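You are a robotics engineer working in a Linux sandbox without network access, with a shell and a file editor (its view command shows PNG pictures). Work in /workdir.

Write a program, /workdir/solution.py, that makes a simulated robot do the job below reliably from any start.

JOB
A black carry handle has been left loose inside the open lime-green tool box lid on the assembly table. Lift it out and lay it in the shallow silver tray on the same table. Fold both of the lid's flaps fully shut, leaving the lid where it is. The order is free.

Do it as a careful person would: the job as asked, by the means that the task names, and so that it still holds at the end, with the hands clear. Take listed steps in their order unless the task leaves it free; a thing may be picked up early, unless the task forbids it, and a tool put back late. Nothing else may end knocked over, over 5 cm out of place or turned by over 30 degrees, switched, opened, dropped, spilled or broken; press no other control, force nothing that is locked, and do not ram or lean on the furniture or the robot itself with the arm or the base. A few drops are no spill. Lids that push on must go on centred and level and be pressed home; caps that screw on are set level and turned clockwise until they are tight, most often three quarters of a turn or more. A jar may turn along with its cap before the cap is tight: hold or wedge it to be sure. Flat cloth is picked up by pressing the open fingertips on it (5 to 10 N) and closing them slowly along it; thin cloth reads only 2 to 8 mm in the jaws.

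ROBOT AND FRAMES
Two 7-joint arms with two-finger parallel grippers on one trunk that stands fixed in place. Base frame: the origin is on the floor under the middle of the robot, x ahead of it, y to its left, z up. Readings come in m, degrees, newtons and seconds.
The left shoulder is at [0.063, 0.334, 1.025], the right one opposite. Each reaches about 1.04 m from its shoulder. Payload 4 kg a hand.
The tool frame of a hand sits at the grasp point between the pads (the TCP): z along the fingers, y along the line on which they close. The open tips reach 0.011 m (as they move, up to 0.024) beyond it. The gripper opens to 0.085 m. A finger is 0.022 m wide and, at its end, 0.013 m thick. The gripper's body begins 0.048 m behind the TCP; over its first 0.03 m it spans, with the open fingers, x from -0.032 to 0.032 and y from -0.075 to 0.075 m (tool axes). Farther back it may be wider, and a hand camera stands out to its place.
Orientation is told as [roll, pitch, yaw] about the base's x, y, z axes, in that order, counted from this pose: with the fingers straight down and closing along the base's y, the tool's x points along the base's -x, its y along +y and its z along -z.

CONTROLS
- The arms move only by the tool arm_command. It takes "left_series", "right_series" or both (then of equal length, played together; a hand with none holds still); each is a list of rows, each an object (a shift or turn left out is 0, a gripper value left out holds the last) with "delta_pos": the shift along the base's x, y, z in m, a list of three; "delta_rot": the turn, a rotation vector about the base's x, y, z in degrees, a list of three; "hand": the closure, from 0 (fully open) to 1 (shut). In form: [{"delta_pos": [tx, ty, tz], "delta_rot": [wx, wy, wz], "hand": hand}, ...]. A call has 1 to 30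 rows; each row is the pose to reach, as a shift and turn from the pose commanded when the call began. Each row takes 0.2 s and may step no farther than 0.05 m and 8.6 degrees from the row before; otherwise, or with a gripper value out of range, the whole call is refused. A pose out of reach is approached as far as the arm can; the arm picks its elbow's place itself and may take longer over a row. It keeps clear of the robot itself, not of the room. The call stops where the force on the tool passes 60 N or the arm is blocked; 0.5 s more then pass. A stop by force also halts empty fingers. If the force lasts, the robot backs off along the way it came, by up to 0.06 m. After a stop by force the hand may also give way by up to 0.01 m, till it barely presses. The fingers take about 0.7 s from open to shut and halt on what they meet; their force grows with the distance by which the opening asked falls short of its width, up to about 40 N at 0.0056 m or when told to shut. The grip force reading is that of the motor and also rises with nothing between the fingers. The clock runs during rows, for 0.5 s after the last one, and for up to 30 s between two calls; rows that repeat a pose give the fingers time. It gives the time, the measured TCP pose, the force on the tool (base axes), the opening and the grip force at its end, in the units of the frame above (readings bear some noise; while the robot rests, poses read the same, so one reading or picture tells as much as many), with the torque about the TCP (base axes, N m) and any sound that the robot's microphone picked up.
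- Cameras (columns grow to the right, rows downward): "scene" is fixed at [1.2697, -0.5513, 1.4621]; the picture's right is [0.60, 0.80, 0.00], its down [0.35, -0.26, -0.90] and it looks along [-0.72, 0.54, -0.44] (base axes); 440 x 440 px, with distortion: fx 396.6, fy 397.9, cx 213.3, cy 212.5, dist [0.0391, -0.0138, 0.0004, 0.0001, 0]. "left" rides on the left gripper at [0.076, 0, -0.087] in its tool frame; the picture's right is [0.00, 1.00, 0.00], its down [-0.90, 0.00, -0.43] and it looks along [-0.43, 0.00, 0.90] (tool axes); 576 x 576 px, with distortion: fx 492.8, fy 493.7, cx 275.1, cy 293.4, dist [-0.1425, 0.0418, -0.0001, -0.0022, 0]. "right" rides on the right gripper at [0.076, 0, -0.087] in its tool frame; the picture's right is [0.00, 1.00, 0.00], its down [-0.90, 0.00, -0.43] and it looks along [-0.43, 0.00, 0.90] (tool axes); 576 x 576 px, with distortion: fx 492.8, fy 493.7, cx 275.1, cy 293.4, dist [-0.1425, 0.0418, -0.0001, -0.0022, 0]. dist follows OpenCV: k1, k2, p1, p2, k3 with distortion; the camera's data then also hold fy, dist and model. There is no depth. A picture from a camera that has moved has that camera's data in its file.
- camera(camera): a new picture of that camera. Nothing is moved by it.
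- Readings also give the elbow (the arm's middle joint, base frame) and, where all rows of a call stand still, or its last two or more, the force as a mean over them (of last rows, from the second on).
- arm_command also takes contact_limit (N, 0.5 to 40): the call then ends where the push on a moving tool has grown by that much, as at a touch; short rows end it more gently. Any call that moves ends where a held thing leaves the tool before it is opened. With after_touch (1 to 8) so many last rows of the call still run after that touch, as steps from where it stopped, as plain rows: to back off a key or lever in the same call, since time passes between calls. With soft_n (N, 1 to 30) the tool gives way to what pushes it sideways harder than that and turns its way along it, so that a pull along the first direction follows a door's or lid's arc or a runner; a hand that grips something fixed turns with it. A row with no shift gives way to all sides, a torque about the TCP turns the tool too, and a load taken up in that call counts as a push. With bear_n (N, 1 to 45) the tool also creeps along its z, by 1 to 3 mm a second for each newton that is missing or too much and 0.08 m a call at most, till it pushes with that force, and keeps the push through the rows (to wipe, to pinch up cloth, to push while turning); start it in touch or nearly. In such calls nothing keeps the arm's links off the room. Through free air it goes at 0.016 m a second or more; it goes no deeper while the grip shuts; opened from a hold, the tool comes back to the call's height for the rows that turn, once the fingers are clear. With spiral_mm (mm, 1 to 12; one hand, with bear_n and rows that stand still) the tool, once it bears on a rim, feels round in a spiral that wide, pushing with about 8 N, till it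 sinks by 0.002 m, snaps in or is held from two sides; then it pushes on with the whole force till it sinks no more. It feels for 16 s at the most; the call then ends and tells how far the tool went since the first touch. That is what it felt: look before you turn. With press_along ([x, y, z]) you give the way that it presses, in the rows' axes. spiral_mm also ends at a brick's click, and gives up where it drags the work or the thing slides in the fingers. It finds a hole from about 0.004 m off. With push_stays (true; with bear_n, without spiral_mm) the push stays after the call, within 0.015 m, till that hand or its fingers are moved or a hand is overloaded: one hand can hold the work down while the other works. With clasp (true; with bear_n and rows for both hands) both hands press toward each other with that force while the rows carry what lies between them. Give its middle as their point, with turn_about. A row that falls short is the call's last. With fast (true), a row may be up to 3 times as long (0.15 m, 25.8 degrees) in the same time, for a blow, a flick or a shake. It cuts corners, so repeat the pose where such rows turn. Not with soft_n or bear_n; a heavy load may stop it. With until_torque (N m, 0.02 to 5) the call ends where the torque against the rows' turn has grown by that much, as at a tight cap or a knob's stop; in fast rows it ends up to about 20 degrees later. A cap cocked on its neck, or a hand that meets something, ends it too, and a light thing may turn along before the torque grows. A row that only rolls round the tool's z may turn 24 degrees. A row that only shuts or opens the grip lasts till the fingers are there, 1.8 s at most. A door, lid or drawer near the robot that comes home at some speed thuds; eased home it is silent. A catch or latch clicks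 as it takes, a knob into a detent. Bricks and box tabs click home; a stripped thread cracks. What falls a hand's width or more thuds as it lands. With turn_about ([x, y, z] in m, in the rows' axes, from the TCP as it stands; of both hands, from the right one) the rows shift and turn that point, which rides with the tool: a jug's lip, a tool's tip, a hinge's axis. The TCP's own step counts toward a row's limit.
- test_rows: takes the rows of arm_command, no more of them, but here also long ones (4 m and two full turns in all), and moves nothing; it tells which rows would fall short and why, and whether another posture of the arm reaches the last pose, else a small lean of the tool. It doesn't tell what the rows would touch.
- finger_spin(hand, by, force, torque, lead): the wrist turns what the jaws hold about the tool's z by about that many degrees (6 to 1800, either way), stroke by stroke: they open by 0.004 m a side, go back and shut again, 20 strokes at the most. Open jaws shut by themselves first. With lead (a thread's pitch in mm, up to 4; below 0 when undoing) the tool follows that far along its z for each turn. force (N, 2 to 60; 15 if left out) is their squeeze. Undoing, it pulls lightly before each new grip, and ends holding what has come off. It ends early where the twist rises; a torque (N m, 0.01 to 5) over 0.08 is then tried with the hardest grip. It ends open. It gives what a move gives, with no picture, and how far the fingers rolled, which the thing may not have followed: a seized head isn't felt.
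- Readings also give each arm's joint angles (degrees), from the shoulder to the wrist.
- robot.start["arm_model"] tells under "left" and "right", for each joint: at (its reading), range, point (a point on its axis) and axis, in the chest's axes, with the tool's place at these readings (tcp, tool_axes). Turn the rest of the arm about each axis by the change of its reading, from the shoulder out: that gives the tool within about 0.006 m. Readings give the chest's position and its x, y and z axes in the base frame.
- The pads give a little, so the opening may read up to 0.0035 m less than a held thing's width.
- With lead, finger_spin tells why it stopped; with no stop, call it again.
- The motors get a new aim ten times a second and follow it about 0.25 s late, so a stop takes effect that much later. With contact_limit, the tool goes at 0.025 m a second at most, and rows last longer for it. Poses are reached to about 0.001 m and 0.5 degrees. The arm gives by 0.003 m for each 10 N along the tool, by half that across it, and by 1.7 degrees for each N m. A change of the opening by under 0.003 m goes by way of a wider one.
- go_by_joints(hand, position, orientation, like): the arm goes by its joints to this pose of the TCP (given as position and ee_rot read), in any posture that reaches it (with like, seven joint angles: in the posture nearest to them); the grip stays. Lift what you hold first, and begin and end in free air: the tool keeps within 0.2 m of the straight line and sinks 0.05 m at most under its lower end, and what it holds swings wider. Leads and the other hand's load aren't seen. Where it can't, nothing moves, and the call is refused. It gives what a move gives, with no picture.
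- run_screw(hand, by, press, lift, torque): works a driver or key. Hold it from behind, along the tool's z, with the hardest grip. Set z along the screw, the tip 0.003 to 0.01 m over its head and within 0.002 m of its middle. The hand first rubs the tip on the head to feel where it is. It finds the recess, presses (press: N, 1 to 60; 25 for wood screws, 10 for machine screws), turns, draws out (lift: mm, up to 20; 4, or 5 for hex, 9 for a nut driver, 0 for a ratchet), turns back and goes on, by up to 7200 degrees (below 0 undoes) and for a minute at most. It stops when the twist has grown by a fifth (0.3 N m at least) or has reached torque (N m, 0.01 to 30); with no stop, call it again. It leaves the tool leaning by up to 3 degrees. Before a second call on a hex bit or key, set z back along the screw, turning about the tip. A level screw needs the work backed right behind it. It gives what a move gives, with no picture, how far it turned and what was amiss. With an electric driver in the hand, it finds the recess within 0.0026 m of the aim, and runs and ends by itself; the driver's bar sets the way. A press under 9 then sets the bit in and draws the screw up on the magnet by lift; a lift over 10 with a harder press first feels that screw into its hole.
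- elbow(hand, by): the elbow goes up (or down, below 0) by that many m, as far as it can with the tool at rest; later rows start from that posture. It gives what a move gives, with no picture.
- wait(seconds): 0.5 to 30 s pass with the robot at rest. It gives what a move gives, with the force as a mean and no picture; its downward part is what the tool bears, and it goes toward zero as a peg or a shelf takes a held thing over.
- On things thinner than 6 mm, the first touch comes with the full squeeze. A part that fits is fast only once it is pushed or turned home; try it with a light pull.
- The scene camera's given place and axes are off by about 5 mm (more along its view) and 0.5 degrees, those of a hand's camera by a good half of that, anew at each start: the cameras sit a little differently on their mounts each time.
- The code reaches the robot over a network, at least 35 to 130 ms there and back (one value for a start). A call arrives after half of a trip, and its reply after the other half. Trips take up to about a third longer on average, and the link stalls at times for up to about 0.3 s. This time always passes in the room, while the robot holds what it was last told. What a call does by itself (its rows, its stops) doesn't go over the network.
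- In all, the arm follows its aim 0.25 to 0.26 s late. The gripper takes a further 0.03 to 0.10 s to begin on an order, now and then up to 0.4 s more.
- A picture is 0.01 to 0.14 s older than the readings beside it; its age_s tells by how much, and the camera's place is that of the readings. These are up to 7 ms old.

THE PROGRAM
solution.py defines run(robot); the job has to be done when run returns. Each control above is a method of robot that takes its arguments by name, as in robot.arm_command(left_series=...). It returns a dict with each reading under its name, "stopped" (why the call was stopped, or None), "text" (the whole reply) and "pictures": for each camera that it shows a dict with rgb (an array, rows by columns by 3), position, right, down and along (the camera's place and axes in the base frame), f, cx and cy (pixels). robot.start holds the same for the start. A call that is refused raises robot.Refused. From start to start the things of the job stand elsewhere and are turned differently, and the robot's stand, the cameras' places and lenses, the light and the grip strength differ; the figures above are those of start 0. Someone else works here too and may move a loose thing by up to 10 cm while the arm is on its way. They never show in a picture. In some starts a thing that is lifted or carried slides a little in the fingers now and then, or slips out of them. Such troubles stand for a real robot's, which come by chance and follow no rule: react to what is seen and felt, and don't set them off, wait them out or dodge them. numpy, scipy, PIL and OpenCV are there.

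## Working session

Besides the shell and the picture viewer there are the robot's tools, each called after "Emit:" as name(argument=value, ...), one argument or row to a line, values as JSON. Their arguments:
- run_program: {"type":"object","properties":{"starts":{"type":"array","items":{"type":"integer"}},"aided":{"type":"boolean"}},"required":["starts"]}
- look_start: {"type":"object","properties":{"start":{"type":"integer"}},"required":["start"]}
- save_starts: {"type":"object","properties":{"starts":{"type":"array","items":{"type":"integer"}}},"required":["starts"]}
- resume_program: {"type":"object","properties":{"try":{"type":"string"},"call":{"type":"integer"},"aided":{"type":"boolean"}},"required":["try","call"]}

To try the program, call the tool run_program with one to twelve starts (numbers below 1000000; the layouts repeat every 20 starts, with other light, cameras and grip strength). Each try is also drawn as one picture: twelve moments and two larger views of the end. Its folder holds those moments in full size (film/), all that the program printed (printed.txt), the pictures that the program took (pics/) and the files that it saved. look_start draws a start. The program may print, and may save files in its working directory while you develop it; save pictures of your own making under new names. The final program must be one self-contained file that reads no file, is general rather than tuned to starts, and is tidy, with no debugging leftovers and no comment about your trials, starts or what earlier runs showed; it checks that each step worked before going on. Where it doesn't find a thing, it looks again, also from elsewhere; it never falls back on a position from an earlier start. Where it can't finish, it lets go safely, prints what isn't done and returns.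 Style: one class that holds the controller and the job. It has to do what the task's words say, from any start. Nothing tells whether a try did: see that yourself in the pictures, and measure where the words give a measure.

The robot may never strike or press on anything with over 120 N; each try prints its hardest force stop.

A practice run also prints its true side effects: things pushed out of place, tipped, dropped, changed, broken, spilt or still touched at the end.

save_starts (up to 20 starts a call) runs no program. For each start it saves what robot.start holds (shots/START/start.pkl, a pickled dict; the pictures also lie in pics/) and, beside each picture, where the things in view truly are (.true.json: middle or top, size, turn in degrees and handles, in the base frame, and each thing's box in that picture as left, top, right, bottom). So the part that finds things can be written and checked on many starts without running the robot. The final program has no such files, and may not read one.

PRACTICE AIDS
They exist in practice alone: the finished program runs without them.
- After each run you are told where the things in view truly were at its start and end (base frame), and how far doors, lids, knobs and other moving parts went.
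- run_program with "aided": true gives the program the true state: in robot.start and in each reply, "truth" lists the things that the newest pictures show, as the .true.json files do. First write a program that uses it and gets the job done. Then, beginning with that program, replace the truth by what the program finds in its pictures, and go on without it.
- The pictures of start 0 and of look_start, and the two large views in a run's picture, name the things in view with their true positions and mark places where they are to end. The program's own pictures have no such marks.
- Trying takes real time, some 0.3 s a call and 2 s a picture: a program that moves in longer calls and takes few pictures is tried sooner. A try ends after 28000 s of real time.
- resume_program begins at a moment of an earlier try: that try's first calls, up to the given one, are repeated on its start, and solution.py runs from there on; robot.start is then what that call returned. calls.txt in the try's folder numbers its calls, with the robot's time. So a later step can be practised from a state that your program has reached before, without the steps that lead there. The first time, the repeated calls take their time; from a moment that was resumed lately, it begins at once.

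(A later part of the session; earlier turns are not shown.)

```bash
cd /workdir/dev; wc -l job.py; sed -n 1,380p job.py
```

```text
1075 job.py
"""Lay the carry handle from the tool box lid in the tray, then fold the lid's flaps shut.

The lid, the handle and the tray are found by fitting their outlines to pictures of the hand
cameras. Grasps and paths are chosen for their clearance from a box model of the work station,
which is anchored to the lid. What one hand cannot bring to the tray, it lays on the table for
the other. Lengths are in metres, angles in degrees, and poses are 4 x 4 matrices.
"""
import functools
import itertools

import cv2
import numpy as np
from scipy.optimize import minimize
from scipy.spatial.transform import Rotation

X, Y, Z = np.eye(3)

# The robot.
FINGERS_DOWN = np.diag([-1.0, 1.0, -1.0])
CAMERA_OUTWARD = np.diag([1.0, -1.0, -1.0])
LOOKING_DOWN = np.transpose([-Y, -X, -Z])
SHOULDERS = {'left': (0.063, 0.334, 1.025), 'right': (0.063, -0.334, 1.025)}
UPPER_ARM, FOREARM, WRIST = 0.42, 0.314, 0.3095
ELBOW_UP = [0, 15, 0, 70, 0, 80, 0]
PARKING = {'left': (0.45, 0.42, 1.27, 0, -25, 0), 'right': (0.47, -0.30, 1.27, 0, -30, 0)}
FULL_OPEN = 0.085
PAD_PROFILE = [(0.011, -0.0265), (0.011, 0.006), (0.0103, 0.0085), (0.0085, 0.0103), (0.006, 0.011)]
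PADS = [np.array([(sign * x, side * y, z) for x, z in PAD_PROFILE for sign in (-1, 1) for y in (0.0427, 0.0495)])
        for side in (-1, 1)]
FOCAL, IMAGE_SIZE = 480.0, 640

# The station, as boxes (x0, x1, y0, y1, z0, z1) in a frame on the floor under the lid's middle.
TABLE_TOP = 0.85
HINGE_Y, HINGE_Z, TAB_RADIUS, SHUT_FLAP_TOP = 0.124, 0.986, 0.101, 0.992
DIVIDER_Y, DIVIDER_TOP = 0.0325, 0.981
LID_BOXES = [
    (-0.209, 0.209, -0.125, 0.125, 0.940, 0.949),  # floor
    (-0.209, 0.209, -0.034, 0.034, 0.940, 0.955),  # floor of the middle channel
    (-0.209, -0.183, -0.125, 0.125, 0.945, 0.989), (0.183, 0.209, -0.125, 0.125, 0.945, 0.989),  # end rims
]
LID_BOXES_EITHER_SIDE = [
    (-0.183, 0.183, 0.119, 0.130, 0.945, 0.986),  # side wall
    (-0.183, 0.183, 0.031, 0.034, 0.945, DIVIDER_TOP),  # divider
    (0.057, 0.061, 0.034, 0.118, 0.945, 0.974),  # cross wall
    (-0.096, -0.076, 0.014, 0.031, 0.945, 0.966), (0.076, 0.096, 0.014, 0.031, 0.945, 0.966),  # clips
]
FLAP_BOXES = [(-0.18, 0.18, 0, 0.09, -0.002, 0.007), (-0.021, 0.021, 0.08, TAB_RADIUS, 0, 0.007)]
STATION_BOXES = [
    (-0.45, 0.295, -0.314, 1.40, 0.75, TABLE_TOP),
    (-0.29, 0.29, -0.20, 0.197, 0.85, 0.878),  # fixture's base plate
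    (-0.227, 0.227, -0.148, 0.148, 0.878, 0.945),  # nest
    (-0.011, 0.24, 0.194, 0.278, 0.85, 0.882), (0.04, 0.065, 0.255, 0.43, 0.87, 0.96),  # sensor bracket
    (0.215, 0.245, 0.155, 0.185, 0.878, 1.015),  # sensor post
    (-0.395, -0.36, 0.28, 0.325, 0.85, 0.895), (-0.345, -0.315, 0.32, 0.37, 0.85, 0.90),  # fittings
    (-0.352, -0.243, 0.366, 0.542, 0.85, 1.03), (0.14, 0.25, 0.41, 0.584, 0.85, 1.03),  # near press: columns
    (-0.243, 0.14, 0.406, 0.502, 0.995, 1.03), (-0.137, 0.094, 0.44, 0.558, 0.995, 1.03),  # beam
    (-0.12, 0.095, 0.44, 0.55, 0.922, 0.995), (-0.065, 0.02, 0.45, 0.535, 1.03, 1.135),  # ram, cylinder
    (-0.125, 0.085, 0.475, 0.505, 1.03, 1.116), (-0.05, 0.02, 0.39, 0.45, 1.03, 1.12),  # guides, valves
    (-0.13, -0.11, 0.49, 0.515, 0.85, 0.93),  # spring pin
    (-0.36, -0.25, 0.93, 1.10, 0.85, 1.03), (0.13, 0.25, 0.93, 1.10, 0.85, 1.03),  # far press: columns
    (-0.25, 0.13, 0.955, 1.05, 0.995, 1.03), (-0.137, 0.111, 0.892, 1.01, 0.995, 1.03),  # beam
    (-0.125, 0.11, 0.915, 1.01, 0.922, 0.995), (-0.05, 0.035, 0.915, 1.00, 1.03, 1.135),  # ram, cylinder
    (-0.115, 0.10, 0.94, 0.97, 1.03, 1.116),  # guides
]
STATION_BOXES_EITHER_SIDE = [
    (-0.265, 0.16, 0.163, 0.185, 0.972, 0.998), (-0.275, -0.26, 0.09, 0.20, 0.91, 1.02),  # closing rod, its disc
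    (-0.39, -0.283, 0.04, 0.205, 0.85, 0.975), (-0.39, -0.283, 0.205, 0.235, 0.85, 0.93),  # its drive
    (0.15, 0.175, 0.165, 0.205, 0.878, 1.015),  # sensor post
]
LID_PLAY = 0.012
HANDOVER_SPOTS = list(itertools.product((-0.16, -0.19, -0.13), (0.31, 0.295, 0.325)))
TRAY_SEARCH = [(-0.15, 0.745), (-0.30, 0.75), (0.02, 0.74), (-0.20, 0.95), (-0.20, 0.32)]
HANDLE_SEARCH = [(-0.06, 0.07), (-0.16, 0.28), (-0.15, 0.74), (-0.06, -0.07), (0.10, 0.07), (-0.05, 0.22),
                 (-0.30, 0.20), (0.10, 0.32), (-0.22, 0.48), (-0.32, 0.66), (0.05, 0.70), (-0.06, -0.22)]

# The tray.
TRAY_HALF, TRAY_FLOOR, TRAY_RIM = (0.112, 0.057), 0.854, 0.866

# The handle: x along the bar, z from the feet to the bar.
BAR_SECTION = [(0.0117, 0.007), (0.0117, 0.0166), (0.009, 0.0193), (0.009, 0.0042)]
LEG_PROFILE = [(0.0617, 0.005), (0.073, -0.021), (0.090, -0.021), (0.0937, -0.0173), (0.084, 0.0114), (0.075, 0.0163)]
HANDLE_PARTS = (
    [np.array([(x, side * y, z) for x in (-0.0707, 0.0707) for side in (-1, 1) for y, z in BAR_SECTION])]
    + [np.array([(end * x, y, z) for x, z in LEG_PROFILE for y in (-0.0105, 0.0105)]) for end in (-1, 1)])
HANDLE_BOXES = [(-0.084, 0.084, -0.0132, 0.0132, 0.005, 0.021),
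                (-0.094, -0.066, -0.0135, 0.0135, -0.021, 0.012), (0.066, 0.094, -0.0135, 0.0135, -0.021, 0.012)]
HANDLE_POINTS = np.array([point for box in HANDLE_BOXES for point in itertools.product(box[:2], box[2:4], box[4:])])
BAR_MIDDLE = np.array([0, 0, 0.0135])
# Places to grip it: middle, half section (two vectors), cost, and whether it has to lie on its back for that.
GRIP_SITES = [((x, 0, 0.0135), (0.0132 * Y, 0.0075 * Z), 50 * abs(x), False) for x in (0, -0.03, 0.03)]
for _end in (-1, 1):
    _along, _across = np.array([(_end * 0.375, 0, -0.927), (_end * 0.927, 0, 0.375)]) * 0.0105
    GRIP_SITES += [((_end * 0.079, 0, -0.011), (0.0105 * Y, _across), 5, False),
                   ((_end * 0.079, 0, -0.011), (_across, _along), 5, True),
                   ((_end * 0.081, 0, -0.011), (0.0135 * Y, 0.01 * Z), 7, True)]
STANDOFF = 0.05


def frame(position=(0, 0, 0), axes=np.eye(3)):
    position, axes = np.asarray(position, float), np.asarray(axes, float)
    result = np.zeros(np.broadcast_shapes(position.shape[:-1], axes.shape[:-2]) + (4, 4))
    result[..., :3, :3], result[..., :3, 3], result[..., 3, 3] = axes, position, 1
    return result


def turn(axis, degrees=1.0):
    vector = np.asarray(axis, float) * np.radians(degrees)[..., None]
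    return Rotation.from_rotvec(vector.reshape(-1, 3)).as_matrix().reshape(vector.shape + (3,))


def placed(pose, points):
    return np.asarray(points, float) @ pose[..., :3, :3].swapaxes(-1, -2) + pose[..., None, :3, 3]


def unit(vectors):
    return vectors / np.maximum(np.linalg.norm(vectors, axis=-1, keepdims=True), 1e-9)


def angle_between(a, b):
    return np.degrees(np.arccos(np.clip((unit(a) * unit(b)).sum(axis=-1), -1, 1)))


def heading(pose):
    return np.degrees(np.arctan2(pose[1, 0], pose[0, 0]))


def grid(*ranges):
    """Every combination of the given values, one flat array for each."""
    return [values.ravel() for values in np.meshgrid(*ranges, indexing='ij')]


def coordinates(tool):
    """A tool pose as position, yaw, pitch and roll. Lines in these never pass the wrist's stop."""
    return np.r_[tool[:3, 3], Rotation.from_matrix(tool[:3, :3] @ CAMERA_OUTWARD).as_euler('zyx', degrees=True)]


def tool_at(values):
    values = np.asarray(values, float)
    return frame(values[..., :3], Rotation.from_euler('zyx', values[..., 3:], degrees=True).as_matrix() @ CAMERA_OUTWARD)


def line_through(points, step):
    """Evenly spaced coordinates along the given ones, and the length; a degree counts as 5 mm."""
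    points = np.array(points, float)
    moves = np.diff(points, axis=0)
    along = np.r_[0, np.cumsum(np.maximum(np.linalg.norm(moves[:, :3], axis=1), 0.005 * np.abs(moves[:, 3:]).sum(axis=1)))]
    stations = np.linspace(0, along[-1], int(along[-1] / step) + 2)
    return np.transpose([np.interp(stations, along, column) for column in points.T]), along[-1]


def corners(box):
    return np.array(list(itertools.product(box[0:2], box[2:4], box[4:6])), float)


def mirrored(boxes):
    return list(boxes) + [(x0, x1, -y1, -y0, z0, z1) for x0, x1, y0, y1, z0, z1 in boxes]


def solids(pose, boxes):
    """Boxes given in the frame of a pose, as their own middle poses and half sizes."""
    boxes = np.asarray(boxes, float)
    poses = pose[..., None, :, :] @ frame((boxes[..., 1::2] + boxes[..., 0::2]) / 2)
    return poses, np.broadcast_to((boxes[..., 1::2] - boxes[..., 0::2]) / 2, poses.shape[:-2] + (3,))


def joined(groups):
    return np.concatenate([g[0] for g in groups], axis=-3), np.concatenate([g[1] for g in groups], axis=-2)


def least_gap(moving, fixed, far):
    """For each set of moving solids its distance from the fixed ones (by separating axes), up to far."""
    (poses, halves), (fixed_poses, fixed_halves) = moving, fixed
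    gaps, radii = np.full(len(poses), far), np.linalg.norm(halves, axis=-1)
    for fixed_pose, fixed_half in zip(fixed_poses, fixed_halves):
        middles = (poses[..., :3, 3] - fixed_pose[:3, 3]) @ fixed_pose[:3, :3]
        rough = np.linalg.norm(np.maximum(np.abs(middles) - fixed_half, 0), axis=-1) - radii
        near = np.nonzero(rough < far)
        if not len(near[0]):
            continue
        own = poses[near][:, :3, :3].swapaxes(1, 2) @ fixed_pose[:3, :3]
        crossed = np.cross(own[:, :, None], np.eye(3)).reshape(-1, 9, 3)
        axes = unit(np.concatenate([own, np.broadcast_to(np.eye(3), own.shape), crossed + 1e-6], axis=1))
        apart = (np.abs(axes @ middles[near][..., None]) - np.abs(axes @ own.swapaxes(1, 2)) @ halves[near][..., None])
        np.minimum.at(gaps, near[0], (apart[..., 0] - np.abs(axes) @ fixed_half).max(axis=1))
    return gaps


def cheapest(costs, extra_cost, batch):
    """Index and total of the cheapest candidate. The dear, never negative extra cost is worked out only as needed."""
    best, total, order = None, np.inf, np.argsort(costs)
    for start in range(0, len(order), batch):
        chosen = order[start:start + batch]
        chosen = chosen[costs[chosen] < total]
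        if not len(chosen):
            break
        totals = costs[chosen] + extra_cost(chosen)
        if totals.min() < total:
            best, total = chosen[np.argmin(totals)], totals.min()
    return best, total


def tightness(gaps, wanted):
    """The cost of a gap that is narrower than wanted; without a gap it is infinite."""
    return np.where(gaps > 0, 8 * np.maximum(1 - gaps / wanted, 0) ** 2, np.inf)


def fingertip(width):
    """How far the fingertips reach beyond the TCP at an opening."""
    return np.sqrt(0.05715 ** 2 - (np.asarray(width) / 2 - 0.0049) ** 2) - 0.032


def gripper_boxes(width):
    """The hand in its tool frame: fingers, knuckles and links first, then body, camera and wrist."""
    half = np.asarray(width, float) / 2
    knuckle = np.interp(2 * half, [0, 0.028, 0.04, 0.07, 0.085], [-0.0025, -0.0085, -0.0126, -0.0265, -0.039])
    boxes = mirrored([(-0.011, 0.011, half, half + 0.0135, -0.04, fingertip(width)),
                      (-0.014, 0.014, half + 0.026, half + 0.032, knuckle - 0.02, knuckle),
                      (-0.014, 0.014, half + 0.026, half + 0.0375, knuckle - 0.02, knuckle - 0.006)])
    boxes += [(-0.0195, 0.0195, -half - 0.028, half + 0.028, -0.08, np.minimum(-0.019, knuckle - 0.006)),
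              (-0.032, 0.032, -0.04, 0.04, -0.08, -0.048), (-0.055, 0.055, -0.058, 0.058, -0.17, -0.079),
              (0.04, 0.10, -0.035, 0.035, -0.125, -0.068), (-0.065, 0.065, -0.065, 0.065, -0.38, -0.17)]
    return np.stack([np.stack(np.broadcast_arrays(half, *box)[1:], axis=-1) for box in boxes], axis=-2)


def strain(hand, tools):
    """How far poses lie beyond the arm's comfortable reach, bend and twist; below zero within them."""
    fingers = tools[..., :3, 2]
    wrist = tools[..., :3, 3] - WRIST * fingers - SHOULDERS[hand]
    span, outward = np.linalg.norm(wrist, axis=-1, keepdims=True), unit(wrist)
    to_elbow = (UPPER_ARM ** 2 - FOREARM ** 2 + span ** 2) / (2 * span)
    rise = np.sqrt(np.maximum(UPPER_ARM ** 2 - to_elbow ** 2, 0))
    forearm = wrist - to_elbow * outward - rise * unit(Z - outward * outward[..., 2:])
    across = forearm - fingers * (forearm * fingers).sum(axis=-1, keepdims=True)
    return np.max([(span[..., 0] - 0.712) / 0.1, (0.3 - span[..., 0]) / 0.1, (angle_between(forearm, fingers) - 111) / 50,
                   (angle_between(across, tools[..., :3, 0]) - 135) / 50, (angle_between(fingers, -Z) - 58) / 50,
                   (angle_between(tools[..., :3, 0] * (1, 1, 0), X) - 150) / 50], axis=0)


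def strain_cost(hand, tools):
    strains = strain(hand, tools)
    return np.where(strains > 0, np.inf, 5 * np.maximum(strains + 0.15, 0))


def flap_frame(side, angle):
    """The frame of a flap: x along its hinge, y toward its tab, z out of its outer face."""
    return frame((0, side * HINGE_Y, HINGE_Z), turn(X, -side * angle) @ np.diag([-side, -side, 1]))


def lid_parts(values):
    """The lid as convex parts, from its x, y, yaw and the angles of its left and right flap."""
    parts = [corners((-0.2075, 0.2075, -0.125, 0.125, 0.95, 0.988)), corners((-0.18, 0.18, -0.1285, 0.1285, 0.95, 0.984))]
    for side, angle in ((1, values[3]), (-1, values[4])):
        profile = ((-0.176, 0), (0.176, 0), (0.176, 0.088), (-0.155, 0.088), (-0.176, 0.067))
        plate = [(-side * x, y, z) for x, y in profile for z in (-0.002, 0.0055)]
        parts += [placed(flap_frame(side, angle), part) for part in (plate, corners((-0.02, 0.02, 0.08, 0.099, 0.002, 0.006)))]
    return [placed(frame((values[0], values[1], 0), turn(Z, values[2])), part) for part in parts]


def resting(spots, roll, pitch=0.0):
    """Poses of the handle that touch the given poses of a floor, rolled about the bar and tilted."""
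    axes = turn(Y, pitch) @ turn(X, roll)
    return spots @ frame(-(axes[..., 2, :] @ HANDLE_POINTS.T).min(axis=-1)[..., None] * Z, axes)


def project(view, points):
    local = (np.asarray(points) - view['camera'][:3, 3]) @ view['camera'][:3, :3]
    return FOCAL * local[..., :2] / np.maximum(local[..., 2:], 0.01) + IMAGE_SIZE / 2


def on_plane(view, pixel, height):
    ray = view['camera'][:3, :3] @ np.r_[(np.asarray(pixel) - IMAGE_SIZE / 2) / FOCAL, 1]
    return view['camera'][:3, 3] + ray * (height - view['camera'][2, 3]) / ray[2]


def sample(image, pixels):
    pixels = np.asarray(pixels, np.float32)
    if not pixels.size:
        return np.zeros(pixels.shape[:-1], np.float32)
    return cv2.remap(image, pixels[..., 0], pixels[..., 1], cv2.INTER_LINEAR)


def silhouette(view, parts):
    mask = np.zeros((IMAGE_SIZE, IMAGE_SIZE), np.uint8)
    for part in parts:
        cv2.fillConvexPoly(mask, cv2.convexHull(np.int32(project(view, part) * 16)), 1, shift=4)
    return mask.astype(np.float32)


def hidden(eyes, points, screens):
    """Whether the lines of sight to the points pass through one of the solids."""
    poses, halves = screens
    eyes, points = np.broadcast_arrays(eyes, points + 0.006 * unit(eyes - points))
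    start, end = (placed(np.linalg.inv(poses), p) for p in (eyes, points))
    with np.errstate(divide='ignore', invalid='ignore'):
        low, high = np.sort([(sign * halves[:, None] - start) / (end - start) for sign in (-1, 1)], axis=0)
    return (np.maximum(low.max(axis=-1), 0) < np.minimum(high.min(axis=-1), 1)).any(axis=0)


def outline(view, parts, screens):
    """Visible points on the outline of convex parts, as weights of their vertices, and outward normals."""
    vertices = np.vstack(parts)
    flat, pick = project(view, vertices), np.eye(len(vertices))
    weights, normals, start = [], [], 0
    for part in parts:
        hull = start + cv2.convexHull(np.float32(flat[start:start + len(part)]), returnPoints=False)[:, 0]
        start += len(part)
        for a, b in zip(hull, np.roll(hull, -1)):
            run = flat[b] - flat[a]
            count = min(round(np.hypot(*run) / 4), 150)
            share = (np.arange(count)[:, None] + 0.5) / max(count, 1)
            weights.append(pick[a] * (1 - share) + pick[b] * share)
            normals += [(run[1], -run[0])] * count
    weights, normals = np.vstack(weights), unit(np.reshape(normals, (-1, 2)))
    probes = project(view, weights @ vertices)[:, None] + normals[:, None] * np.array([[-3], [2.5]])
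    keep = (sample(silhouette(view, parts), probes)[:, 1] < 0.5) & (sample(view['free'], probes).min(axis=1) > 0.5)
    if screens is not None:
        keep[keep] = ~hidden(view['camera'][:3, 3], weights[keep] @ vertices, screens)
    return weights[keep], normals[keep]


def edge_offsets(image, pixels, normals, reach):
    """How far along each normal the image falls off most steeply, and by how much."""
    offsets = np.arange(-reach - 2, reach + 3)
    profile = sample(image, pixels[:, None] + normals[:, None] * offsets[:, None])
    drop = profile[:, :-2] - profile[:, 2:]
    best = 1 + np.argmax((drop * np.exp(-0.5 * (offsets[1:-1] / reach) ** 2))[:, 1:-1], axis=1)
    before, peak, after = (drop[np.arange(len(best)), best + k] for k in (-1, 0, 1))
    return offsets[best + 1] + np.clip(0.5 * (after - before) / np.maximum(2 * peak - before - after, 1e-6), -1, 1), peak


def fit_outline(views, feature, shape, guess, spread, reaches, screens=None):
    """Fits shape(values) to the edges of a feature image; gives the values and the share of the outline on edges."""
    guess, spread = np.array(guess, float), np.array(spread, float)
    values = guess.copy()
    for reach in reaches:
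        parts = shape(values)
        variants = [np.vstack(parts)] + [np.vstack(shape(values + step)) for step in np.diag(spread / 1000)]
        rows = []
        for view in views:
            weights, normals = outline(view, parts, screens)
            pixels, *nudged = (project(view, weights @ vertices) for vertices in variants)
            slopes = [1000 * ((moved - pixels) * normals).sum(axis=1) for moved in nudged]
            rows.append(np.transpose([*edge_offsets(view[feature], pixels, normals, reach), *slopes]))
        rows = np.vstack(rows)
        if len(rows) < 25:
            return guess, 0.0
        miss, strength, slope = rows[:, 0], np.clip(rows[:, 1] / 0.2 - 0.5, 0, 1), rows[:, 2:]
        step = np.zeros(len(values))
        for _ in range(4):
            weight = strength / (1 + (4 * (miss - slope @ step) / reach) ** 2) / (2 + reach)
            step = np.linalg.solve(slope.T * weight @ slope + np.eye(len(values)),
                                   slope.T @ (weight * miss) + (guess - values) / spread)
        values += step * spread
    on_edge = np.minimum(2 * strength, 1) * np.exp(-(1.5 * miss / reach) ** 2)
    leverage = (slope @ np.linalg.inv(slope.T @ slope + 10 * np.eye(len(values))) * slope).sum(axis=1)
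    return values, np.average(on_edge, weights=leverage + 0.5 * leverage.mean())


def scan(view, image, height, strips, score, step, yaws):
    """Slides and turns a pattern of strips (x, y, length, width) over a level plane; gives (score, pose), best first.

    score gets each strip's mean of the image, which is NaN where the strip is mostly out of sight.
    """
    middle, count = on_plane(view, (IMAGE_SIZE / 2,) * 2, height), int(0.4 / step)
    square = np.float32([(0, 0), (2, 0), (2, 2), (0, 2)]) * count
    layers, found = np.dstack([image * view['free'], view['free']]), []
    for yaw in yaws:
        plane = frame(middle, turn(Z, yaw))
        pixels = project(view, placed(plane, np.c_[(square - count) * step, np.zeros(4)]))
        top = cv2.warpPerspective(layers, cv2.getPerspectiveTransform(np.float32(pixels), square), (2 * count,) * 2)
        sums = {size: cv2.blur(top, tuple(int(s / step) | 1 for s in size)) for size in {strip[2:] for strip in strips}}
        means = {size: np.where(s[..., 1] > 0.5, s[..., 0] / (s[..., 1] + 1e-6), np.nan) for size, s in sums.items()}
        scores = np.nan_to_num(score(np.array([np.roll(means[strip[2:]], (-round(strip[1] / step), -round(strip[0] / step)), (0, 1))
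                                               for strip in strips])), nan=-1)
        for _ in range(3):
            _, value, _, peak = cv2.minMaxLoc(scores)
            found.append((value, plane @ frame(np.r_[(np.array(peak) - count) * step, 0])))
            cv2.circle(scores, peak, int(0.05 / step), -1, -1)
    return sorted(found, key=lambda item: -item[0])
```

```bash
cd /workdir/dev; sed -n 380,760p job.py
```

```text
class ToolBoxJob:
    """The controller of both arms, and the job that it does with them."""

    def __init__(self, robot):
        self.robot = robot
        self.state = dict(robot.start)
        self.mounts = {hand: np.linalg.inv(self.tool(hand)) @ self.stated_camera(robot.start['pictures'][hand])
                       for hand in PARKING}
        self.lid = self.tray = None
        self.flaps = {1: 90.0, -1: 90.0}
        self.held = {hand: None for hand in PARKING}
        self.failed_grasps = []
        self.undone = {'handle': 'the handle is not in the tray', 1: 'the left flap is not shut', -1: 'the right flap is not shut'}

    # The job

    def run(self):
        try:
            self.get_ready()
            self.find_lid()
            self.find_tray()
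            self.move_handle()
            self.shut_flaps()
        except (RuntimeError, self.robot.Refused) as trouble:
            print(f'Stopped: {trouble}.')
        self.withdraw()
        print('Not done: ' + ', '.join(self.undone.values()) + '.' if self.undone else 'Done.')

    def get_ready(self):
        """Brings both arms into an elbow-up posture and calibrates their cameras on the open fingers."""
        rise = [{'delta_pos': [0, 0, height], 'hand': 0} for height in (0.025, 0.05)]
        self.call('arm_command', left_series=rise, right_series=rise)
        for hand, parking in PARKING.items():
            turned = Rotation.from_matrix(tool_at(parking)[:3, :3] @ FINGERS_DOWN).as_euler('xyz', degrees=True)
            self.call('go_by_joints', hand=hand, position=list(parking[:3]), orientation=turned.tolist(), like=ELBOW_UP)
            self.calibrate(hand, [self.robot.start['pictures'][hand], self.shoot(hand)])

    def move_handle(self):
        """Finds, picks and lays down the handle until it is seen to lie in the tray."""
        expected = placed(self.lid, [HANDLE_SEARCH[0] + (0.97,)])[0]
        for attempt in range(16):
            if attempt and self.nearer_hand(expected) == 'right':
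                self.find_lid()
            handle = self.find_handle(expected)
            expected = handle[:3, 3]
            if np.linalg.norm(expected[:2] - self.tray[:2, 3]) < 0.2:
                self.find_tray()
                if self.in_tray(handle):
                    del self.undone['handle']
                    return
            plan = self.plan_transfer(handle)
            if (plan is None or plan['grip_cost'] > 12) and self.drag_clear(handle):
                continue
            if plan is not None:
                if self.pick(plan):
                    expected = self.deliver(plan)
            elif max(self.flaps.values()) > 45 and abs(placed(np.linalg.inv(self.lid), [expected])[0, 1]) > HINGE_Y:
                self.shut_flaps()  # That makes room for the hand beside the lid.
            else:
                raise RuntimeError('there is no room to grip the handle')
        raise RuntimeError('the handle could not be brought to the tray')

    def drag_clear(self, handle):
        """Sets the fingertips on the bar and walks the handle sideways into the open; tells whether there was a way.

        It goes in a zigzag along the bar, since a straight pull across the bar would tip the handle.
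        """
        hand, opening = self.nearer_hand(handle[:3, 3]), 0.0
        sides, ways, leans, pitches, insets, strokes = grid((-1, 1), (-1, 1), range(-30, 31, 5), range(-20, 21, 10),
                                                            (0, 0.002, 0.004), (-0.02, 0.02))
        level = turn(Z, heading(handle) + 90 - 90 * sides)
        top = np.r_[placed(handle, [BAR_MIDDLE])[0, :2], placed(handle, corners(HANDLE_BOXES[0]))[:, 2].max()]
        paths, costs = [], (np.abs(leans) + np.abs(pitches)) / 10 + insets / 0.002
        for step in range(5):
            shifts = step % 2 * strokes[:, None] * level[:, :, 0] - 0.009 * step * level[:, :, 1]
            tilts = leans * (1 - step / 6)
            tips = top + shifts - insets[:, None] * level[:, :, 1] + np.outer(0.00012 * np.abs(tilts) + 0.00012 * np.abs(pitches), Z)
            axes = level @ turn(X, tilts) @ turn(Y, pitches) @ turn(Z, 90 * ways) @ CAMERA_OUTWARD
            paths.append(frame(tips, axes) @ frame(-fingertip(opening) * Z))
            gaps = self.clearance(paths[-1], np.full(len(costs), opening), 0.006)
            if step:
                gaps = np.minimum(gaps, least_gap(solids(frame(shifts + 0.01 * Z) @ handle, HANDLE_BOXES), self.obstacles(0), 0.006))
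            costs += tightness(gaps, 0.006) + strain_cost(hand, frame(0.03 * Z) @ paths[-1])
        path = np.array(paths)[:, np.argmin(costs)]
        self.take_turn(hand)
        self.set_opening(hand, opening)
        if not (np.isfinite(costs.min()) and self.travel(hand, path[0] @ frame(-0.03 * Z))):
            return False
        if self.confirm_handle(hand, handle) is not None:
            self.slide(hand, path[0] @ frame(0.005 * Z), guard=2.5, step=0.002)
            path[:, 2, 3] += self.tool(hand)[2, 3] - path[0, 2, 3] - 0.0015
            self.follow(hand, tool_at(line_through([coordinates(pose) for pose in path], 0.005)[0]), guard=12)
            self.slide(hand, frame(0.03 * Z) @ self.tool(hand), guard=10)
        return True

    def pick(self, plan):
        """Grips the handle as planned, provided that it is still there when the hand arrives."""
        hand, back = plan['hand'], frame(-STANDOFF * Z)
        self.take_turn(hand)
        self.set_opening(hand, plan['opening'])
        if not self.travel(hand, plan['grasp'] @ back):
            self.failed_grasps.append(plan['grasp'])
            return False
        handle = self.confirm_handle(hand, plan['handle'])
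        if handle is None:
            return False
        grasp = handle @ np.linalg.inv(plan['handle']) @ plan['grasp']
        self.slide(hand, grasp @ back)
        self.slide(hand, grasp, guard=5)
        short = (grasp[:3, 3] - self.tool(hand)[:3, 3]) @ grasp[:3, 2]
        handle = self.confirm_handle(hand, handle)
        if handle is not None:
            if short < 0.004 and abs(self.set_opening(hand, 0) - plan['width']) < 0.007:
                self.held[hand] = np.linalg.inv(self.tool(hand)) @ handle
                return True
            self.failed_grasps.append(grasp)
            self.set_opening(hand, plan['opening'])
        self.slide(hand, self.tool(hand) @ back, guard=10)
        return False

    def deliver(self, plan):
        """Carries the gripped handle to the tray or to the handover place; tells where it should now be."""
        hand, place = plan['hand'], plan['place']
        origin, hold = self.tool(hand), self.held[hand]
        if plan['to_tray']:
            place = self.tray_place(hand, plan['width'])
        if self.holding(hand) and (place is None or not self.travel(hand, self.hover(hand, place))):
            self.failed_grasps.append(origin)
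            if self.holding(hand):
                self.travel(hand, origin)
        if self.holding(hand):
            self.set_down(hand, 0.045)
        self.held[hand] = None
        where = (self.tool(hand) @ hold)[:3, 3]
        return np.r_[where[:2], self.floor_under(where) + 0.02]

    def hover(self, hand, place):
        """The pose a little above a place at which the held handle has the most room."""
        poses = frame(np.outer((0.03, 0.024, 0.019), Z)) @ place
        return poses[np.argmax(self.clearance(poses, self.opening(hand), 0.012, self.held[hand]))]

    def tray_place(self, hand, width):
        """Looks past the held handle at the tray; gives the tool pose that lays it there, or None."""
        hold = self.held[hand]
        if self.track_tray(self.tray[:3, 3]) and self.holding(hand):
            return self.plan_place(hand, hold[None], np.zeros(1), np.array([width]), True)[1]
        return None

    def set_down(self, hand, depth):
        """Lowers the held handle until it touches, lets it go and draws the fingers off it."""
        self.slide(hand, frame(-depth * Z) @ self.tool(hand), guard=2.5)
        self.held[hand] = None
        self.set_opening(hand, self.opening(hand) + 0.016)
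        self.slide(hand, self.tool(hand) @ frame(-0.035 * Z), guard=8)

    def shut_flaps(self):
        for side in (1, -1):
            for _ in range(3):
                self.find_lid()
                if self.flaps[side] > 45:
                    self.fold_flap(side)
                if self.flap_is_shut(side):
                    self.undone.pop(side, None)
                    break

    def fold_flap(self, side):
        """Takes the flap's tab loosely between the fingers and eases it down on the inner one."""
        hand, start = 'right', self.flaps[side]
        entry = self.flap_pose(side, start, 0.04, 0.018)
        self.set_opening(hand, 0.04)
        if not (self.travel(hand, frame(0.04 * Z) @ entry) and self.slide(hand, entry, guard=5)):
            self.slide(hand, frame(0.04 * Z) @ entry, guard=10)
            return
        angles = np.r_[start, np.arange(start, 15, -3), np.linspace(15, 5.5, 14)]
        openings = np.interp(angles, [35, 55, 90], [0.05, 0.022, 0.02])
        gaps = np.interp(angles, [60, 90], [0, 0.008])
        self.follow(hand, [self.flap_pose(side, *step) for step in zip(angles, openings, gaps)], 8, openings)
        self.flaps[side] = 0.0
        self.slide(hand, frame(-side * 0.012 * self.lid[:3, 1]) @ self.tool(hand), guard=8, step=0.001)
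        self.slide(hand, self.tool(hand) @ frame(-0.03 * Z), guard=8)

    def flap_pose(self, side, angle, opening, gap):
        """The tool pose with the tab between the fingers, at a gap from the inner one."""
        leaning = turn(X, side * np.interp(angle, [15, 90], [33, 0]))
        axes = leaning @ turn(Y, np.interp(angle, [10, 90], [-12, -22])) @ CAMERA_OUTWARD
        tab = placed(flap_frame(side, angle), [TAB_RADIUS * Y])[0]
        overlap = np.interp(angle, [40, 90], [0.013, 0.016])
        tips = tab + leaning @ (side * (opening / 2 - gap) * Y - overlap * Z)
        return self.lid @ frame(tips - fingertip(opening) * axes[:, 2], axes)

    def flap_is_shut(self, side):
        """Feels for the flap's free edge with the shut fingertips."""
        hand = 'right'
        tips = self.lid @ tool_at((-0.03, side * 0.052, SHUT_FLAP_TOP, 0, -10, 0))
        touching = frame(0.0019 * Z) @ tips @ frame(-fingertip(0) * Z)
        self.set_opening(hand, 0)
        if not self.travel(hand, frame(0.03 * Z) @ touching):
            return False
        touched = not self.slide(hand, frame(-0.008 * Z) @ touching, guard=3, step=0.002)
        height = self.tool(hand)[2, 3] - touching[2, 3]
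        self.slide(hand, frame(0.03 * Z) @ touching)
        return touched and height < 0.003

    def withdraw(self):
        """Lays down what a hand still holds and parks both hands."""
        for hand in PARKING:
            try:
                if self.holding(hand):
                    self.set_down(hand, 0.35)
                if self.lid is not None and self.travel(hand, tool_at(PARKING[hand])):
                    self.set_opening(hand, FULL_OPEN)
            except self.robot.Refused as refusal:
                print(f'The {hand} hand could not be parked: {refusal}')

    # Finding things

    @staticmethod
    def stated_camera(shot):
        return frame(shot['position'], np.transpose([shot['right'], shot['down'], shot['along']]))

    @staticmethod
    def undistorted(shot, camera):
        """A view: feature images for an ideal lens, the pixels that show the scene, and the camera's pose."""
        lens = np.array([[shot['f'], 0, shot['cx']], [0, shot.get('fy', shot['f']), shot['cy']], [0, 0, 1]])
        ideal = np.array([[FOCAL, 0, IMAGE_SIZE / 2], [0, FOCAL, IMAGE_SIZE / 2], [0, 0, 1]])
        u, v = cv2.initUndistortRectifyMap(lens, np.array(shot.get('dist', np.zeros(5)), float), None, ideal,
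                                           (IMAGE_SIZE, IMAGE_SIZE), cv2.CV_32FC1)
        rgb = cv2.remap(shot['rgb'], u, v, cv2.INTER_LINEAR, borderMode=cv2.BORDER_REPLICATE).astype(np.float32)
        rows, columns = shot['rgb'].shape[:2]
        lime = 1.6 * np.maximum(rgb[..., 1] - rgb[..., 2], 0) / (rgb[..., 1] + 40)
        dark = -np.log(rgb.max(axis=2) + 15) - 0.8 * lime
        return {'camera': camera, 'free': np.float32((u > 1) & (u < columns - 2) & (v > 1) & (v < rows - 2)),
                'dark': cv2.morphologyEx(dark, cv2.MORPH_OPEN, cv2.getStructuringElement(cv2.MORPH_ELLIPSE, (7, 7))),
                'lines': np.minimum(cv2.morphologyEx(dark, cv2.MORPH_TOPHAT, np.ones((11, 11), np.uint8)), 0.5),
                'lime': cv2.morphologyEx(np.minimum(lime, 0.6), cv2.MORPH_OPEN, np.ones((13, 13), np.uint8)),
                'red': np.log(rgb[..., 0] + 15)}

    def shoot(self, hand):
        return self.call('camera', camera=hand)['pictures'][hand]

    def calibrate(self, hand, shots):
        """Corrects the camera's place on the hand by where the open pads appear."""
        mount = self.mounts[hand]
        views = [self.undistorted(shot, np.eye(4)) for shot in shots]
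        for view in views:
            view['free'] = np.zeros_like(view['free'])
            view['free'][:560, 105:535] = 1

        def seen_from_camera(values):
            return frame(values[:3], turn(values[3:])) @ np.linalg.inv(mount)

        fits = [fit_outline(views, 'dark', lambda values: [placed(seen_from_camera(values), pad) for pad in PADS],
                            (0, 0, depth, 0, 0, 0), [0.004] * 3 + [0.3] * 3, (24, 16, 10, 6, 4, 3))
                for depth in (-0.004, 0, 0.004)]
        values, quality = max(fits, key=lambda result: result[1])
        if quality > 0.4:
            self.mounts[hand] = np.linalg.inv(seen_from_camera(values))

    def picture(self, hand):
        """A view of the hand's camera, with the fingers and what they hold masked out."""
        shot, tool = self.shoot(hand), self.tool(hand)
        view = self.undistorted(shot, tool @ self.mounts[hand])
        half = self.opening(hand) / 2
        links = [(-0.02, 0.02, half, half + 0.03, -0.05, -0.022), (-0.02, 0.02, 0.04, 0.075, -0.07, -0.035)]
        boxes = list(gripper_boxes(2 * half)[:6]) + mirrored(links)
        parts = [placed(tool, corners(box + np.tile([-0.002, 0.002], 3))) for box in boxes]
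        if self.held[hand] is not None:
            parts += [placed(tool @ self.held[hand], corners(box)) for box in HANDLE_BOXES]
        view['free'] *= 1 - silhouette(view, parts)
        return view

    def look_at(self, hand, target, distance, slant=np.zeros(3)):
        """A view of a point from above, slanting either way along a level vector; None if there is no room."""
        self.take_turn(hand)
        loaded = self.holding(hand)
        ranges, pitches, rolls, aims = grid(distance + 0.06 * loaded + np.arange(-0.08, 0.13, 0.04), np.arange(-42, 32, 6),
                                            np.arange(-36, 37, 6), (-21, 21) if loaded else (0,))
        sights = turn(X, rolls) @ turn(Y, pitches) @ LOOKING_DOWN
        eyes = target - ranges[:, None] * sights[:, :, 2]
        tools = frame(eyes, sights @ turn(Y, aims) @ turn(X, -10.0 * loaded)) @ np.linalg.inv(self.mounts[hand])
        costs = np.abs(ranges - distance - 0.06 * loaded) / 0.04
        costs += sum(3 * hidden(eyes, target + 0.02 * way, self.obstacles()) for way in (X, -X, Y, -Y, 0 * Z))
        costs += np.minimum(*(angle_between(sights[:, :, 2], way * slant - Z) for way in (-1, 1))) / 6
        costs[strain(hand, tools) > -0.02] = np.inf
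        opening = self.opening(hand) if loaded else FULL_OPEN
        best, _ = cheapest(costs, lambda chosen: 3 * tightness(
            self.clearance(tools[chosen], opening, 0.04, self.held[hand]) - 0.01, 0.03), 50)
        if best is None or not self.travel(hand, tools[best]):
            return None
        if not loaded:
            self.set_opening(hand, FULL_OPEN)
        return self.picture(hand)

    def find_lid(self):
        """Measures the lid's pose and the angles of its flaps."""
        for shift in (0, 0.15, -0.15):
            if self.lid is not None:
                break
            parking = frame(shift * Y) @ tool_at(PARKING['right'])
            self.slide('right', parking, step=0.04)
            self.lid = self.guess_lid(self.picture('right'))
        if self.lid is None:
            raise RuntimeError('the lid is not to be seen')
        for distance in (0.38, 0.44, 0.34):
            targets = placed(self.lid, [(0.06, 0, HINGE_Z), (-0.13, 0, HINGE_Z)])
            views = [view for view in (self.look_at('right', target, distance) for target in targets) if view]
            values, quality = self.fit_lid(views) if views else (None, 0)
            if quality > 0.4:
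                self.lid = frame((values[0], values[1], 0), turn(Z, values[2]))
                self.flaps = {1: values[3], -1: values[4]}
                return
        raise RuntimeError('the lid could not be measured')

    def fit_lid(self, views):
        """The lid's x, y, yaw and flap angles by its outline, y refined by the dividers in sight; and the quality."""
        fits = [fit_outline(views, 'lime', lid_parts, (*self.lid[:2, 3], heading(self.lid), *angles),
                            (0.02, 0.02, 3, *(8 if angle else 0.1 for angle in angles)), (30, 20, 14, 10, 6, 4, 3))
                for angles in itertools.product((0, 90), repeat=2)]
        values, quality = max(fits, key=lambda fit: fit[1] - 0.001 * np.abs(fit[0][3:] - list(self.flaps.values())).sum())
        dividers = np.array([DIVIDER_Y, -DIVIDER_Y])[values[3:] > 45]
        if not len(dividers):
            return values, quality
        shifts = np.arange(-0.008, 0.0081, 0.0005)
        flank, shift, divider, along = grid((0, -0.0035, 0.0035), shifts, dividers, np.arange(-0.17, 0.171, 0.005))
        points = placed(frame((values[0], values[1], DIVIDER_TOP), turn(Z, values[2])), np.c_[along, divider + shift + flank, 0 * along])
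        reds = np.concatenate([sample(view['red'], project(view, points.reshape(3 * len(shifts), -1, 3))) for view in views], axis=1)
        top, *flanks = reds.reshape(3, len(shifts), -1)
        values[1] += shifts[np.argmax((top - np.maximum(*flanks)).clip(-0.3, 0.3).mean(axis=1))]
        return fit_outline(views, 'lime', lid_parts, values, (0.02, 0.00002, 3, *np.where(values[3:] > 45, 8, 0.1)), (6, 4, 3))

    @staticmethod
    def guess_lid(view):
        """The pose at which the open lid best covers the largest lime patch, or None."""
        patches = cv2.findContours(np.uint8((view['lime'] > 0.5) * view['free']), cv2.RETR_EXTERNAL, cv2.CHAIN_APPROX_SIMPLE)[0]
        patch = max(patches, key=cv2.contourArea, default=None)
        if patch is None or cv2.contourArea(patch) < 15000:
            return None
        lime = cv2.fillConvexPoly(np.zeros_like(view['free']), cv2.convexHull(patch), 1)
        middle = on_plane(view, np.argwhere(lime).mean(axis=0)[::-1], HINGE_Z)

        def mismatch(values):
            return (np.abs(silhouette(view, lid_parts((*values, 90, 90))) - lime) * view['free']).sum()

        shifts = np.transpose(grid(np.arange(-0.2, 0.21, 0.025), np.arange(-0.1, 0.11, 0.025), 0))
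        simplex = min(np.r_[middle[:2], 0] + shifts, key=mismatch) + np.vstack([np.zeros(3), np.diag([0.02, 0.02, 5])])
        x, y, yaw = minimize(mismatch, simplex[0], method='Nelder-Mead', options={'initial_simplex': simplex, 'maxfev': 150}).x
        return frame((x, y, 0), turn(Z, yaw))

    def find_tray(self):
        spots = list(placed(self.lid, [spot + (TABLE_TOP,) for spot in TRAY_SEARCH]))
        if not any(self.track_tray(spot) for spot in ([] if self.tray is None else [self.tray[:3, 3]]) + spots):
            raise RuntimeError('the tray is not to be seen')

    def track_tray(self, target):
        """Looks at a point, and then at the tray, until a view finds the tray where the one before did."""
        distance = 0.5 if self.tray is None else 0.4
        known = self.tray
        for _ in range(3):
            view = self.look_at('left', target, distance)
            tray = view and self.spot_tray(view)
            if tray is None:
                return False
            if known is not None and np.linalg.norm(tray[:3, 3] - known[:3, 3]) < 0.012:
                self.tray = tray
                return True
            known, target, distance = tray, tray[:3, 3], distance - 0.04
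        return False

    def spot_tray(self, view):
        """The tray's pose by the thin dark line of its rim, or None."""
        length, width = TRAY_HALF
        strips = [(x * length, y * width, 0.065, 0.004) for x in (-0.62, 0, 0.62) for y in (-1, 1)]
        strips += [(x * length, y * width, 0.004, 0.045) for x in (-1, 1) for y in (-0.45, 0.45)]

        def score(means):
            return np.sqrt(np.nan_to_num(means, nan=0.04).clip(0)).mean(axis=0) ** 2

        _, rough = scan(view, view['lines'], TRAY_RIM - 0.004, strips, score, 0.003, range(0, 180, 3))[0]
        yaws = heading(rough) + np.arange(-3, 4)
```

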